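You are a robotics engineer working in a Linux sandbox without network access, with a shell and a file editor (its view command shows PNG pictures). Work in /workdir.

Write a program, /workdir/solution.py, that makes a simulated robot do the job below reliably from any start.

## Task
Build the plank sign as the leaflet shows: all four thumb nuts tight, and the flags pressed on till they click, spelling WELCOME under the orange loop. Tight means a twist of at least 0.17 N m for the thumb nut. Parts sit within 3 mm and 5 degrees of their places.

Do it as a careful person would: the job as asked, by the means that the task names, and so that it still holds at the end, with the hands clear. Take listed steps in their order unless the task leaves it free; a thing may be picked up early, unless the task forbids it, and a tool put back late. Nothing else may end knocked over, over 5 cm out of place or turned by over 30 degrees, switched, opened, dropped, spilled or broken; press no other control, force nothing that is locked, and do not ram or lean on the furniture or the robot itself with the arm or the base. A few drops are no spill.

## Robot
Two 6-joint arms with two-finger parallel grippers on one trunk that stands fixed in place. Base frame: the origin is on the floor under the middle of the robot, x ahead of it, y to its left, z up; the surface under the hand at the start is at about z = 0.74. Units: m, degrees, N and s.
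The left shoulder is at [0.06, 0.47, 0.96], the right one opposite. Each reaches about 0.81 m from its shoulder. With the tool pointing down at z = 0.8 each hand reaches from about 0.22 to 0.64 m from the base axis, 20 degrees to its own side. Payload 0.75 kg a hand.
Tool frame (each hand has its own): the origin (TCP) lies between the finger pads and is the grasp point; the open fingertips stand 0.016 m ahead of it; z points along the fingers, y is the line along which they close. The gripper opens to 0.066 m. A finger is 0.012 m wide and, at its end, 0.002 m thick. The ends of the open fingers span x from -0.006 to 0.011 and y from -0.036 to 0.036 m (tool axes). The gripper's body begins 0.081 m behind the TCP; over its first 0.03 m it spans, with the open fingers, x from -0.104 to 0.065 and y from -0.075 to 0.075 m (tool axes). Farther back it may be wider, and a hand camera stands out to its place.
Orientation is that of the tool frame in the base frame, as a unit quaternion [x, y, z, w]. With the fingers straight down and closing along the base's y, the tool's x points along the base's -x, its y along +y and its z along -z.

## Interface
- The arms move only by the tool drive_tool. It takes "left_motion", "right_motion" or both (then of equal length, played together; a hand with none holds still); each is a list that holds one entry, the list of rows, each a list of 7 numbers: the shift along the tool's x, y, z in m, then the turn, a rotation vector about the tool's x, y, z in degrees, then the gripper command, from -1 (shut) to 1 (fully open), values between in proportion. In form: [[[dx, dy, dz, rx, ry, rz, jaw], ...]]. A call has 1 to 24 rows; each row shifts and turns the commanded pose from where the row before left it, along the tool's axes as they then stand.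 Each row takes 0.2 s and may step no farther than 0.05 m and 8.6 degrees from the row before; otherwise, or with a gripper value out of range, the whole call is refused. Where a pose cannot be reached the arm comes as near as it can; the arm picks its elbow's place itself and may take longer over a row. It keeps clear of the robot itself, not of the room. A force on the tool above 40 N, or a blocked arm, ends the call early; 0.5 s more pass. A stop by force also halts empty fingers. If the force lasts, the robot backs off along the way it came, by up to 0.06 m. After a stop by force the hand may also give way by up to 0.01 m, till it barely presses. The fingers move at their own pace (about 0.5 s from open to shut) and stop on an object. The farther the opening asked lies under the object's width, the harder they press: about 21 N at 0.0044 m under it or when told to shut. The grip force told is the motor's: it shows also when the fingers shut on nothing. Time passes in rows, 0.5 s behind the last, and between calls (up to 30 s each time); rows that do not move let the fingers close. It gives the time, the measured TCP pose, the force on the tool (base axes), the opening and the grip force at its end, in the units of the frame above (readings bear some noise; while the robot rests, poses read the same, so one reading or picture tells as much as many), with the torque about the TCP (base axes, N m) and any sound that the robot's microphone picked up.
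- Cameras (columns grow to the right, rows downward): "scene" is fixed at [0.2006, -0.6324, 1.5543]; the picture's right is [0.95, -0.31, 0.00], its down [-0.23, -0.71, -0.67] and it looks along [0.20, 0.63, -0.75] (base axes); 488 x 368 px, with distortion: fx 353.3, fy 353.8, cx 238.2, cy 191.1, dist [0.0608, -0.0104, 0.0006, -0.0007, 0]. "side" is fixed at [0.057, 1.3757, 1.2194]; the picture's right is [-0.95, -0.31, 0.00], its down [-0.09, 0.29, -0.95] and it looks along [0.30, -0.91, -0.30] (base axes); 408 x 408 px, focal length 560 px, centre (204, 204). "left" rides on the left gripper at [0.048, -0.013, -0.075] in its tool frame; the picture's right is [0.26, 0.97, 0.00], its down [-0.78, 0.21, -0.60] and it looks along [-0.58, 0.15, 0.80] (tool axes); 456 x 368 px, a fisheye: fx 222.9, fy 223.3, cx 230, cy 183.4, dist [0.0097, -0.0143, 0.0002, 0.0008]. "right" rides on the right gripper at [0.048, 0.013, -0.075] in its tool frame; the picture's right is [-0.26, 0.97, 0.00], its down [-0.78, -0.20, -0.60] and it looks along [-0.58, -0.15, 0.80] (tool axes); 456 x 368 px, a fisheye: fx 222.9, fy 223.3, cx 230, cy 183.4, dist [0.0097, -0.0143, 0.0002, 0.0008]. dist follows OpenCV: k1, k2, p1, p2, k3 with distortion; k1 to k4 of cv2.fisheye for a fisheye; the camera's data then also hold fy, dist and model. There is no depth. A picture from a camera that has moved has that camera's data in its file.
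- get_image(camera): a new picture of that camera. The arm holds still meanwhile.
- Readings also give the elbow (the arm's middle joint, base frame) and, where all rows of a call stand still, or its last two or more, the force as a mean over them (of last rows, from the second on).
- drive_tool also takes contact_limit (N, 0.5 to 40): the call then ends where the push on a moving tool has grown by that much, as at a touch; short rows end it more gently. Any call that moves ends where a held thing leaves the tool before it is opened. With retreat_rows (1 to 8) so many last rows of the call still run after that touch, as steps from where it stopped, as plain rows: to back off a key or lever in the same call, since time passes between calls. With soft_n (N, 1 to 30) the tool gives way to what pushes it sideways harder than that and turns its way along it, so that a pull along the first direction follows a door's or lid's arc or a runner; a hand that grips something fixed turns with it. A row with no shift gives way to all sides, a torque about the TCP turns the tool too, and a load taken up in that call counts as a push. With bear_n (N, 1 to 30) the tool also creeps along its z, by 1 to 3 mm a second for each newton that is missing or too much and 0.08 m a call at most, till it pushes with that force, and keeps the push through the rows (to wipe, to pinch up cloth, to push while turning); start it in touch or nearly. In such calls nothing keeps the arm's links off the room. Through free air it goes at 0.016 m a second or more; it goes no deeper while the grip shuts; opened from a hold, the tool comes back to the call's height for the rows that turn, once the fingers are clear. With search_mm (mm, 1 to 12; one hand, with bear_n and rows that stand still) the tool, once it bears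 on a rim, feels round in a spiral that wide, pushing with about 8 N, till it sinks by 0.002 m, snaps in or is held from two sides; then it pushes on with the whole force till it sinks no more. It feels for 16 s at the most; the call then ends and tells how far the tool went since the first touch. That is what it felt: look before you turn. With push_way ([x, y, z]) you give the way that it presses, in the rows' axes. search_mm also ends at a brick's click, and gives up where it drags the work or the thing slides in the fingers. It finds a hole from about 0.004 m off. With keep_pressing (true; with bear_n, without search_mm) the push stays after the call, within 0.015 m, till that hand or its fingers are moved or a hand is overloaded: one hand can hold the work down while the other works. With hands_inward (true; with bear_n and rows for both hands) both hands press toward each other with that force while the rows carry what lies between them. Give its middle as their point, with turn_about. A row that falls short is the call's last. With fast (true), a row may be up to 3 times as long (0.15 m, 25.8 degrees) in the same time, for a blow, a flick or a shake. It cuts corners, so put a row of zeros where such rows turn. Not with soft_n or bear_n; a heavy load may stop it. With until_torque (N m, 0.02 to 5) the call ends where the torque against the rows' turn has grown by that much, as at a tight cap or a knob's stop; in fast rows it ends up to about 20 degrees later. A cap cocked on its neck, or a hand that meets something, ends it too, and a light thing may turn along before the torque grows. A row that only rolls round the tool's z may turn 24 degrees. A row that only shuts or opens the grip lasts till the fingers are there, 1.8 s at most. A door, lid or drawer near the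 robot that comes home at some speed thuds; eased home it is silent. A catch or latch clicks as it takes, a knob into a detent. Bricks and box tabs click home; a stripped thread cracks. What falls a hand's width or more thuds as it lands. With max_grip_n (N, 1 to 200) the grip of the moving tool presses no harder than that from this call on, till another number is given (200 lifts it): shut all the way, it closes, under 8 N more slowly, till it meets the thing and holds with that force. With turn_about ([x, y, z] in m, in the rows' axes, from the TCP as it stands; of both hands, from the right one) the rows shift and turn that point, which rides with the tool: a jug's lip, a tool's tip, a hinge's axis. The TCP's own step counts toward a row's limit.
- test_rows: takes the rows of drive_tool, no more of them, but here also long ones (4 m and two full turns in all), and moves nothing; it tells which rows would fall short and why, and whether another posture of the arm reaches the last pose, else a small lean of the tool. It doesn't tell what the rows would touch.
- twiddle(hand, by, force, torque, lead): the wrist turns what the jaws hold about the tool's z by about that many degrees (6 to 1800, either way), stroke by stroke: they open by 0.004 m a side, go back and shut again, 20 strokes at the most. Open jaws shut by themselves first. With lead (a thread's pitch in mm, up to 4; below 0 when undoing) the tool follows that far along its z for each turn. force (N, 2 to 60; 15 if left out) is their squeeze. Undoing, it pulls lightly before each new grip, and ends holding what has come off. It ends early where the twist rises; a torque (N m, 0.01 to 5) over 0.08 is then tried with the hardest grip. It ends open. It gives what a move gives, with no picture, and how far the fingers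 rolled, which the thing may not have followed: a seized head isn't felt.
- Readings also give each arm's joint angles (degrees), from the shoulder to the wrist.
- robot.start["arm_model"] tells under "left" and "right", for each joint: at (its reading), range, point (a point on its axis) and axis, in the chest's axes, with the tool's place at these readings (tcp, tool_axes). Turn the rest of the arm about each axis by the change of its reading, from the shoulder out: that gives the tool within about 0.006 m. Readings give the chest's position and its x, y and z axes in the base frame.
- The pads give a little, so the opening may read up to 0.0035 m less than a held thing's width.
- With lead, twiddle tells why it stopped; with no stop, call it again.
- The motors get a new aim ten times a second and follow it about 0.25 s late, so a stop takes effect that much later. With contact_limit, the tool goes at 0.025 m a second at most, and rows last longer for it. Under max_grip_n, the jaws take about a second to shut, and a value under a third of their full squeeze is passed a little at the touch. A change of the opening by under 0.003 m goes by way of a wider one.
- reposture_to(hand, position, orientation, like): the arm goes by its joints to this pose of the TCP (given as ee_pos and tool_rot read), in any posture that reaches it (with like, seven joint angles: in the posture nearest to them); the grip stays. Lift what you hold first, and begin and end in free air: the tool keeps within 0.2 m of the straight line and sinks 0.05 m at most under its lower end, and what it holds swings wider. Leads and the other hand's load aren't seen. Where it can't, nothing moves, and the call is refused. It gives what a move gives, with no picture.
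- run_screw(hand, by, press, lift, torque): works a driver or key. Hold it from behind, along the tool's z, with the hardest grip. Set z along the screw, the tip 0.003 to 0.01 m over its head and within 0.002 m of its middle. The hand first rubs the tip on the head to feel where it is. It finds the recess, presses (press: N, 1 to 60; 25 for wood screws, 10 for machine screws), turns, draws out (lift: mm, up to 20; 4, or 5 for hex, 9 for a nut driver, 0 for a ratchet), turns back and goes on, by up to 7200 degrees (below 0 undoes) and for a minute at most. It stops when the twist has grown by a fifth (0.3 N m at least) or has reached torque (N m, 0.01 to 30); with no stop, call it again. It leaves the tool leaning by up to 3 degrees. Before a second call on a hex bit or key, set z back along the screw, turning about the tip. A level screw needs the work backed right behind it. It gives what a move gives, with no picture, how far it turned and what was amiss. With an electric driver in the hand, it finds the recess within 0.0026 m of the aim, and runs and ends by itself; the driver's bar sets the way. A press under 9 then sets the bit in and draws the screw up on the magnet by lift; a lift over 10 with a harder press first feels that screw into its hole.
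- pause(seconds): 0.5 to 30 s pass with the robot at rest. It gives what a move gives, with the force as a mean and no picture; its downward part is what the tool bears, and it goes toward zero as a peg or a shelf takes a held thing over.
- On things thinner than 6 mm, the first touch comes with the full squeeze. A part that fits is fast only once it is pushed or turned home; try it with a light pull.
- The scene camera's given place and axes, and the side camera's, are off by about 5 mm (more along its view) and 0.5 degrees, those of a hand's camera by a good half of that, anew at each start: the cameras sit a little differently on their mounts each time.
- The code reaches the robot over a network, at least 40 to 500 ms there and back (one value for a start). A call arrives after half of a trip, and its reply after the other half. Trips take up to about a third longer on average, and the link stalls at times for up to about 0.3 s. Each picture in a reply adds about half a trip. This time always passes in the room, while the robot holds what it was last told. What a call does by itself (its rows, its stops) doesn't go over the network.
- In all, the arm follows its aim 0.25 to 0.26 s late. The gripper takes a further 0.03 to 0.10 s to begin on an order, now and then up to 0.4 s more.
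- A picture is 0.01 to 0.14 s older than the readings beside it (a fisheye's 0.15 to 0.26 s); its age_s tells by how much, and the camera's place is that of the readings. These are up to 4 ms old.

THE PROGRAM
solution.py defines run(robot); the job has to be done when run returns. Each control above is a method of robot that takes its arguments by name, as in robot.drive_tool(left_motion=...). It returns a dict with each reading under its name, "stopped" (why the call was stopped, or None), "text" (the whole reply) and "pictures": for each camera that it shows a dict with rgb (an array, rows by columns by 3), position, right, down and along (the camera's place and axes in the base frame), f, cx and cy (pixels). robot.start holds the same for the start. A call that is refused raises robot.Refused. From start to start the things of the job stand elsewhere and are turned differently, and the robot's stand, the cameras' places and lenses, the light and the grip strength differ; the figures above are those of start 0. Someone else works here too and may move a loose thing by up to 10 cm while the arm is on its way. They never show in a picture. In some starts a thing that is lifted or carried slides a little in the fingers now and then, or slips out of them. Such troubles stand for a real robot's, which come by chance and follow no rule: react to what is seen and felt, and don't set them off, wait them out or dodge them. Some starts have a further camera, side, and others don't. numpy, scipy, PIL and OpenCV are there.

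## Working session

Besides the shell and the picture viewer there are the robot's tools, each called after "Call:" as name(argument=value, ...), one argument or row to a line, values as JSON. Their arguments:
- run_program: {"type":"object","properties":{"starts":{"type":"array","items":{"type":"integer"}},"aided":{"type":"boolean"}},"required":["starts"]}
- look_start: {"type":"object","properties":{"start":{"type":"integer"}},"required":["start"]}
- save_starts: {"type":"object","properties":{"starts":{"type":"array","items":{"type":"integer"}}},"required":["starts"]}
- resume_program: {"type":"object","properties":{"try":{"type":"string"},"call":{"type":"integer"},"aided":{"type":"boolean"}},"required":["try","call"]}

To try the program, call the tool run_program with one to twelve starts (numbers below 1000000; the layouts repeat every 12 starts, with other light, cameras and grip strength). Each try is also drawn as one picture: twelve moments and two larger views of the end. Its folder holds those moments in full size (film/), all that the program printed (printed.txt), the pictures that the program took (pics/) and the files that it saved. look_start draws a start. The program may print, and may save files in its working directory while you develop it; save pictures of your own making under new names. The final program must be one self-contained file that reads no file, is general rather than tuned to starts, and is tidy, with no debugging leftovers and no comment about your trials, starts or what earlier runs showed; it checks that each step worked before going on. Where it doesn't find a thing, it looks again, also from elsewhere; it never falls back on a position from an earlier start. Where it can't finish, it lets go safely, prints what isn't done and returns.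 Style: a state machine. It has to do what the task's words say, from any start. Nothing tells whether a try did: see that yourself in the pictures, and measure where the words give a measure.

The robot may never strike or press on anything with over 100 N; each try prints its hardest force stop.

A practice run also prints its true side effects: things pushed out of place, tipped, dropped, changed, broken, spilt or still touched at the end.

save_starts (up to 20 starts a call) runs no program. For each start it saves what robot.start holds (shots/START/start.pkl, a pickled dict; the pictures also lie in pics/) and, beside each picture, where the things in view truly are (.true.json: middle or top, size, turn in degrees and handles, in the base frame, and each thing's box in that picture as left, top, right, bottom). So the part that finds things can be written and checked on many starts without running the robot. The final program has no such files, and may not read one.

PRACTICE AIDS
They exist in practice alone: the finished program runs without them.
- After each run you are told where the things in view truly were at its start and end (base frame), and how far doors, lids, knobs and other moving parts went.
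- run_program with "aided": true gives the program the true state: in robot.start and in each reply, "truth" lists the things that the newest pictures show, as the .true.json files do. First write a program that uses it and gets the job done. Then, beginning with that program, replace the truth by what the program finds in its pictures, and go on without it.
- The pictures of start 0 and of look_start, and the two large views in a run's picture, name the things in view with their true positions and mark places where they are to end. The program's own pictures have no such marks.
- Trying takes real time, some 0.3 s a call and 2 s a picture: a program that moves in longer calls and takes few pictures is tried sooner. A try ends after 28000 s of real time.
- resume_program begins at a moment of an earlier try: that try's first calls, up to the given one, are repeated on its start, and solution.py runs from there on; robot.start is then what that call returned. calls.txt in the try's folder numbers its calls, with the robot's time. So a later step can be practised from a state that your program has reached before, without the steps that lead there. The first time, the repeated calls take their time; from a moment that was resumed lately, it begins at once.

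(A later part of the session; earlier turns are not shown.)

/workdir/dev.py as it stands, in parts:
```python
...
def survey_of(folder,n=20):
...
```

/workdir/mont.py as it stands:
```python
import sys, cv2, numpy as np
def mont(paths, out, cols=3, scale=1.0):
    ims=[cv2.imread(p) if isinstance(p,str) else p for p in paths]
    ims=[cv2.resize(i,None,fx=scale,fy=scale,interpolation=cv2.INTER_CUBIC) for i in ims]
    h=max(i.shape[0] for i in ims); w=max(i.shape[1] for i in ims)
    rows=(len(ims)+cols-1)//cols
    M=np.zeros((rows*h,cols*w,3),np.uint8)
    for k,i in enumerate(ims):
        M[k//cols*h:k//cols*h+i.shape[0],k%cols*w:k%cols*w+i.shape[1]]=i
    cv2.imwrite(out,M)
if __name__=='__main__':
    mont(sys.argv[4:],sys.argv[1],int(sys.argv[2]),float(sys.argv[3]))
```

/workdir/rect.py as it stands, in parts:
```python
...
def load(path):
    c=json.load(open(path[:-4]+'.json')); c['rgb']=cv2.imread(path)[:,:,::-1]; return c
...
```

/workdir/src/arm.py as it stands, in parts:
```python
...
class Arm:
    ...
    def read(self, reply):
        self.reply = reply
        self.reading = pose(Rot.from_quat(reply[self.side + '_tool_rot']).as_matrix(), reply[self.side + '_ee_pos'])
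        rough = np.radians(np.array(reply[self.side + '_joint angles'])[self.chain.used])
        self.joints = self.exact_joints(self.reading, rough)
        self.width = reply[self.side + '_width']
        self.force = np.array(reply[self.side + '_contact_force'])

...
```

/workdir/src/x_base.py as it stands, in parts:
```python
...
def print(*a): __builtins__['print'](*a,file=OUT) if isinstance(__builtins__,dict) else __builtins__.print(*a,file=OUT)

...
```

View /workdir/v/a.png

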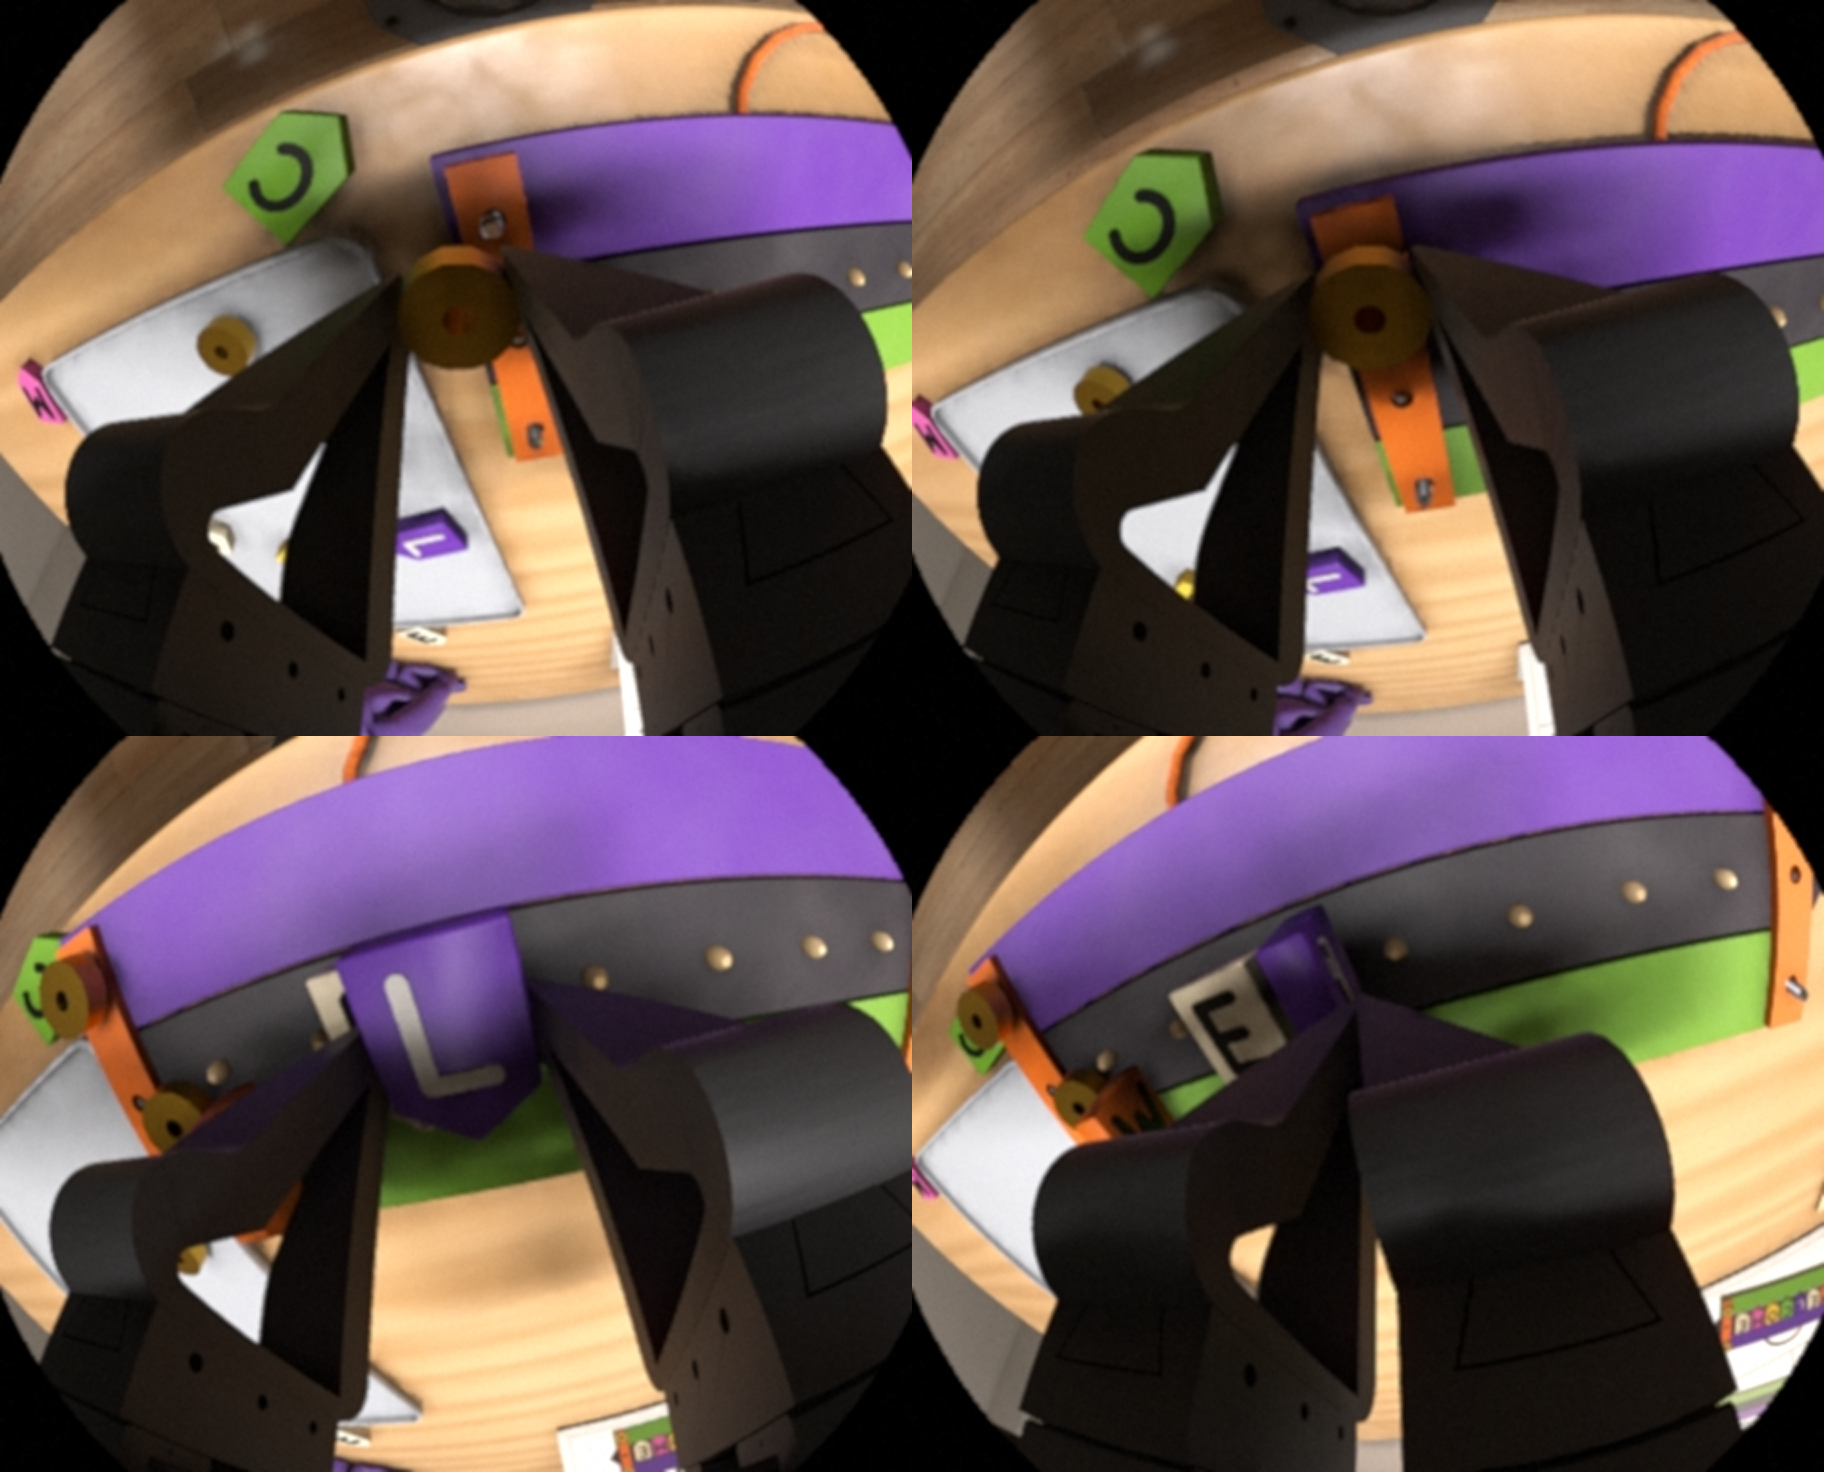

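```bash
cd /workdir && cat > w6.py <<'EOF'
exec(open('dev.py').read())
L=pickle.load(open('runs/020_start17/log.pkl','rb'))
P=[(i,l['reply']['pictures']['right']['rgb']) for i,l in enumerate(L) if l['kind']=='get_image' and l['args']['camera']=='right']
a=np.ascontiguousarray(P[-12][1][85:135,225:425,::-1]); b=np.ascontiguousarray(P[-30][1][85:135,256:456,::-1])
ims=[cv2.resize(i,None,fx=8,fy=8,interpolation=cv2.INTER_CUBIC) for i in (a,b)]
arms,views,truth=survey_of('runs/021_start6')
for k in (17,19):
    ims.append(cv2.resize(np.ascontiguousarray(views[k].rgb[30:200,60:400,::-1].astype(np.uint8)),None,fx=4.7,fy=4.7,interpolation=cv2.INTER_CUBIC))
cv2.imwrite('v/a.png',np.vstack([i[:,:1590] for i in ims]))
EOF
OMP_NUM_THREADS=1 python3 w6.py
```

```text
(no output)
```

View /workdir/v/a.png

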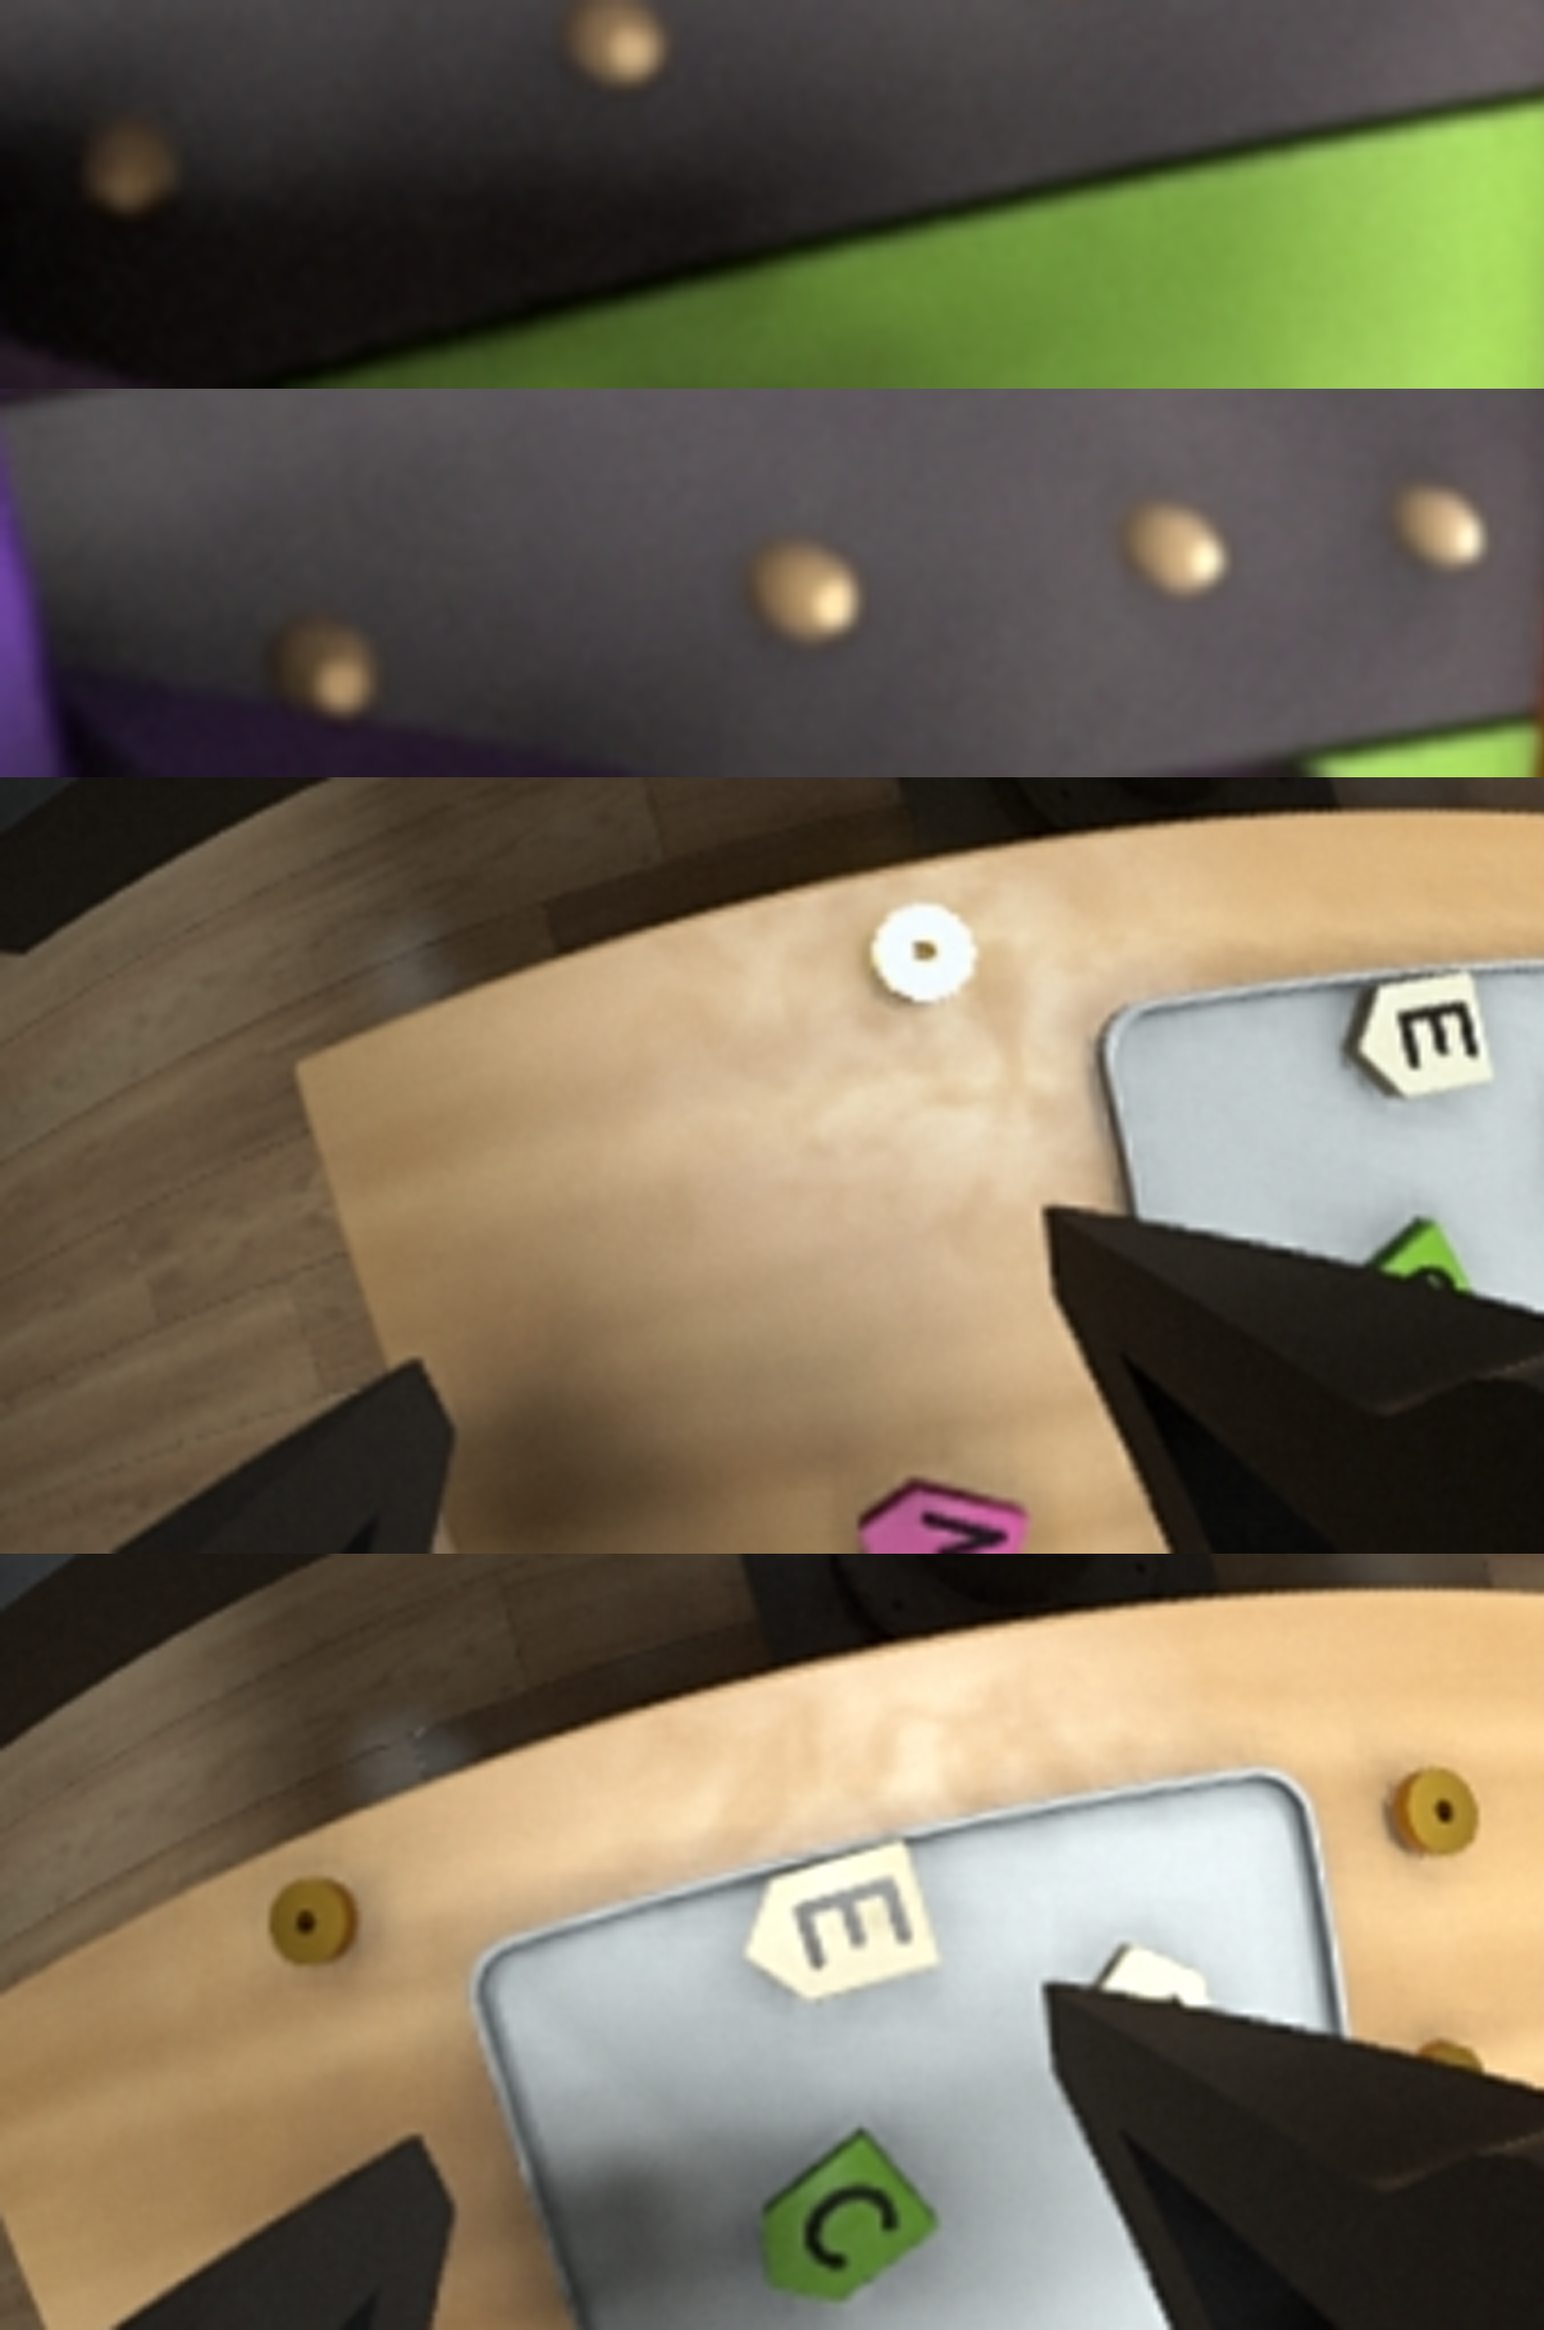

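```bash
cd /workdir && grep -h "pred" runs/019_start*/out.txt | cut -c1-150 | head -20; grep -h "  >" runs/020_start17/out.txt runs/019_start*/out.txt | cut -c1-260 | sed 's/[0-9.]\+/N/g' | sort | uniq -c | sort -rn | head -12; grep -h "stroke\|tighten" runs/020_start17/out.txt | cut -c1-200 | head -24; python3 - <<'EOF'
import pickle
L=pickle.load(open('/workdir/runs/020_start17/log.pkl','rb'))
ks=set()
for l in L[1:]: ks|=set(l['reply'])
print(ks)
EOF
```

```text
True pred [443.92  19.45  41.28] true [447.45  15.53  41.  ] [ 9.6 14.3 -1.9] 0.005 0.7691794437657551
True pred [418.56  21.47  53.36] true [421.37  25.66  53.  ] [ 16.4 -10.4  -4.8] 0.005 0.27430006858952805
True pred [392.44  31.57  65.49] true [393.58  33.34  65.  ] [10.7 -7.8 -5.5] 0.005 0.07099445870917265
True pred [366.3   48.36  77.22] true [365.97  46.39  77.  ] [ 8.8 -9.  -8.3] 0.005 0.2249227375847873
True pred [341.66  67.81  86.71] true [340.45  65.57  86.  ] [ 7.3 -7.6 -8.5] 0.005 0.4044582975142319
True pred [444.24  18.77  41.  ] true [451.45  15.53  41.  ] [10.8 12.4 -5.4] 0.005 -0.14568693926242382
True pred [423.17  20.65  52.64] true [425.15  24.38  52.  ] [ 13.5 -10.1   0.3] 0.005 0.23095377984128085
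True pred [397.11  30.09  64.68] true [397.43  33.01  64.  ] [11.1 -9.2 -2.6] 0.005 0.5729977125681351
True pred [371.24  46.12  76.37] true [369.89  47.04  76.  ] [ 7.7 -9.2 -2.8] 0.005 0.6559636765656185
True pred [343.05  68.14  87.25] true [341.45  69.57  86.  ] [ 7.4 -9.  -3.8] 0.005 1.476695659260785
True pred [343.05  68.14  87.25] true [341.45  69.57  86.  ] [ 7.2 -8.4 -3.5] 0.005 1.5208550020819889
      8   > drive_tool  | stopped in row N (right hand): the force on the tool passed its limit at N N (the readings are from after the stop); the commanded pose is now the measured one
      4   > drive_tool the left tool went since the first touch: [N, -N, -N] | None
      3   > drive_tool the right tool went since the first touch: [N, -N, -N] | stopped in row N (right hand): it sank and bears again, or is held from two sides; the commanded pose is now the measured one
      3   > drive_tool the right tool went since the first touch: [N, -N, -N] | None
      2   > twiddle fingers rolled: N ; strokes: N ; stopped: the jaws are shut, and hold nothing | the jaws are shut, and hold nothing
      2   > twiddle fingers rolled: N ; strokes: N ; stopped: the grip shut on nothing | the grip shut on nothing
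      2   > twiddle fingers rolled: N ; strokes: N ; stopped: the arm has no room for the strokes | the arm has no room for the strokes
      2   > drive_tool the right tool went since the first touch: [N, N, -N] | None
      2   > drive_tool the left tool went since the first touch: [N, N, -N] | None
      2   > drive_tool  | stopped in row N (left hand): the force on the tool passed its limit at N N (the readings are from after the stop); the commanded pose is now the measured one
      1   > twiddle fingers rolled: N ; strokes: N | None
      1   > drive_tool the right tool went since the first touch: [N, -N, N] | None
stroke True 110 110 -0.01 0.01 0.0222 0.0235 [1.2 0.2 8.4] [-2.64 -1.65 -2.91] [-0.9  1.6  3.2] [[0.773, 0.786]] [340.47  36.93  87.  ]
stroke True 329 438 -0.03 -0.1 0.0222 0.0235 [0.  0.3 0.3] [-0.75 -1.51 -0.87] [-1.2  1.7  2. ] [[0.772, 0.785]] [340.47  35.93  87.  ]
stroke True 328 767 0.07 -0.04 0.0222 0.0232 [0.8 1.  2.1] [ 0.28 -0.06 -0.6 ] [-1.3  1.5  1.2] [[0.771, 0.784]] [339.47  34.93  87.  ]
stroke True 328 1095 0.05 0.01 0.023 0.0235 [-1.  -1.5  0. ] [ 0.15  0.71 -0.46] [-1.4  1.2  0.9] [[0.77, 0.783]] [339.45  33.57  86.  ]
stroke True 329 1424 -0.01 -0.13 0.0232 0.0225 [-0.8 -0.4  0.7] [-0.46 -0.5  -0.22] [-1.5  0.7  0.6] [[0.769, 0.782]] [338.45  32.57  86.  ]
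stroke True 329 1752 0.04 -0.03 0.0222 0.0222 [-2.8 -3.9 -0.2] [ 0.35  0.13 -0.46] [-1.4  0.1  0.4] [[0.768, 0.781]] [338.45  31.57  86.  ]
stroke True 329 2081 0.11 -0.05 0.0222 0.0222 [0.6 0.8 0.2] [ 0.54 -1.25  0.06] [-1.  -0.6  0.5] [[0.767, 0.78]] [339.45  30.57  86.  ]
stroke False 55 2135 -0.18 -0.18 0.022 0.022 [ 0.9  3.  -0.3] [-2.87  2.78 -0.09] [ 6.  -0.8  1.4] [[0.767, 0.78]] [339.39  35.86  84.  ]
  tighten 0.66 0.02 [0.4 1.1 0.7] [339.39  35.86  84.  ] [-9.0]
  tighten 1.58 0.03 [1.1 0.7 0.9] [339.39  35.86  84.  ] [-10.0]
  tighten 1.91 0.07 [1.  0.3 0.2] [339.39  35.86  84.  ] [-12.0]
  tighten 1.85 0.03 [ 0.3 -0.1  1.2] [339.39  35.86  84.  ] [-14.0]
  tighten 1.36 0.09 [-1.6 -3.   1.2] [339.39  35.86  84.  ] [-16.0]
  tighten 1.79 0.23 [-0.3 -0.6  2.6] [339.39  35.86  84.  ] [-18.0]
  tighten 2.0 0.1 [-3.2 -5.7  1.4] [339.39  35.86  84.  ] [-20.0]
  tighten 1.96 0.13 [-3.5 -6.3  1. ] [339.39  35.86  84.  ] [-22.0]
  tighten 1.67 0.13 [-2.6 -5.1  1. ] [339.39  35.86  84.  ] [-24.0]
  tighten 1.87 0.13 [-3.8 -4.9  1.1] [339.39  35.86  84.  ] [-26.0]
  tighten 4.77 0.34 [-2.2 -4.1  3. ] [339.39  35.86  84.  ] [-31.0]
  tighten 7.26 0.19 [-3.4 -4.6  2.5] [340.39  35.86  84.  ] [-38.0]
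  tighten 5.84 0.14 [1.6 2.5 6.6] [340.39  36.86  84.  ] [-44.0]
  tighten 5.71 0.15 [-1.4 -0.5  3.7] [340.39  36.86  84.  ] [-50.0]
stroke True 121 121 0.0 0.04 0.0222 0.005 [0.6 4.9 3.7] [-3.09 -1.44 -4.37] [-2.   1.9 -1.3] [[0.767, 0.78], [0.758, 0.784]] [344.39  33.86  84.  ]
stroke True 329 450 0.05 0.02 0.005 0.005 [-1.  -1.1  3.7] [ 1.02 -0.96 -0.15] [-3.6 -1.8 -2.1] [[0.767, 0.78], [0.761, 0.776]] [343.35  30.5   83.  ]
{'stopped in row 3 (right hand)', 'left_mean force', 'right_gripper_force', 'left_ee_pos', 'left_elbow', 'right_joint angles', 'stops so far', 'right_ee_pos', 'left_gripper_force', 'chest position', 'left_width', 'right_mean force', 'taken', 'chest axes', 'left_tool_rot', 'text', 'right_contact_force', 'fingers rolled', 'pictures', "right joints allow a turn about the tool's z of", 'right_elbow', 'left_joint angles', 'right_width', 'clock', 'left_wrist_torque', 'stopped', 'truth', 'stopped in row 4 (right hand)', 'right_tool_rot', 'left_contact_force', 'stopped in row 2 (right hand)', 'strokes', 'right_wrist_torque', 'stopped in row 5 (right hand)'}
```

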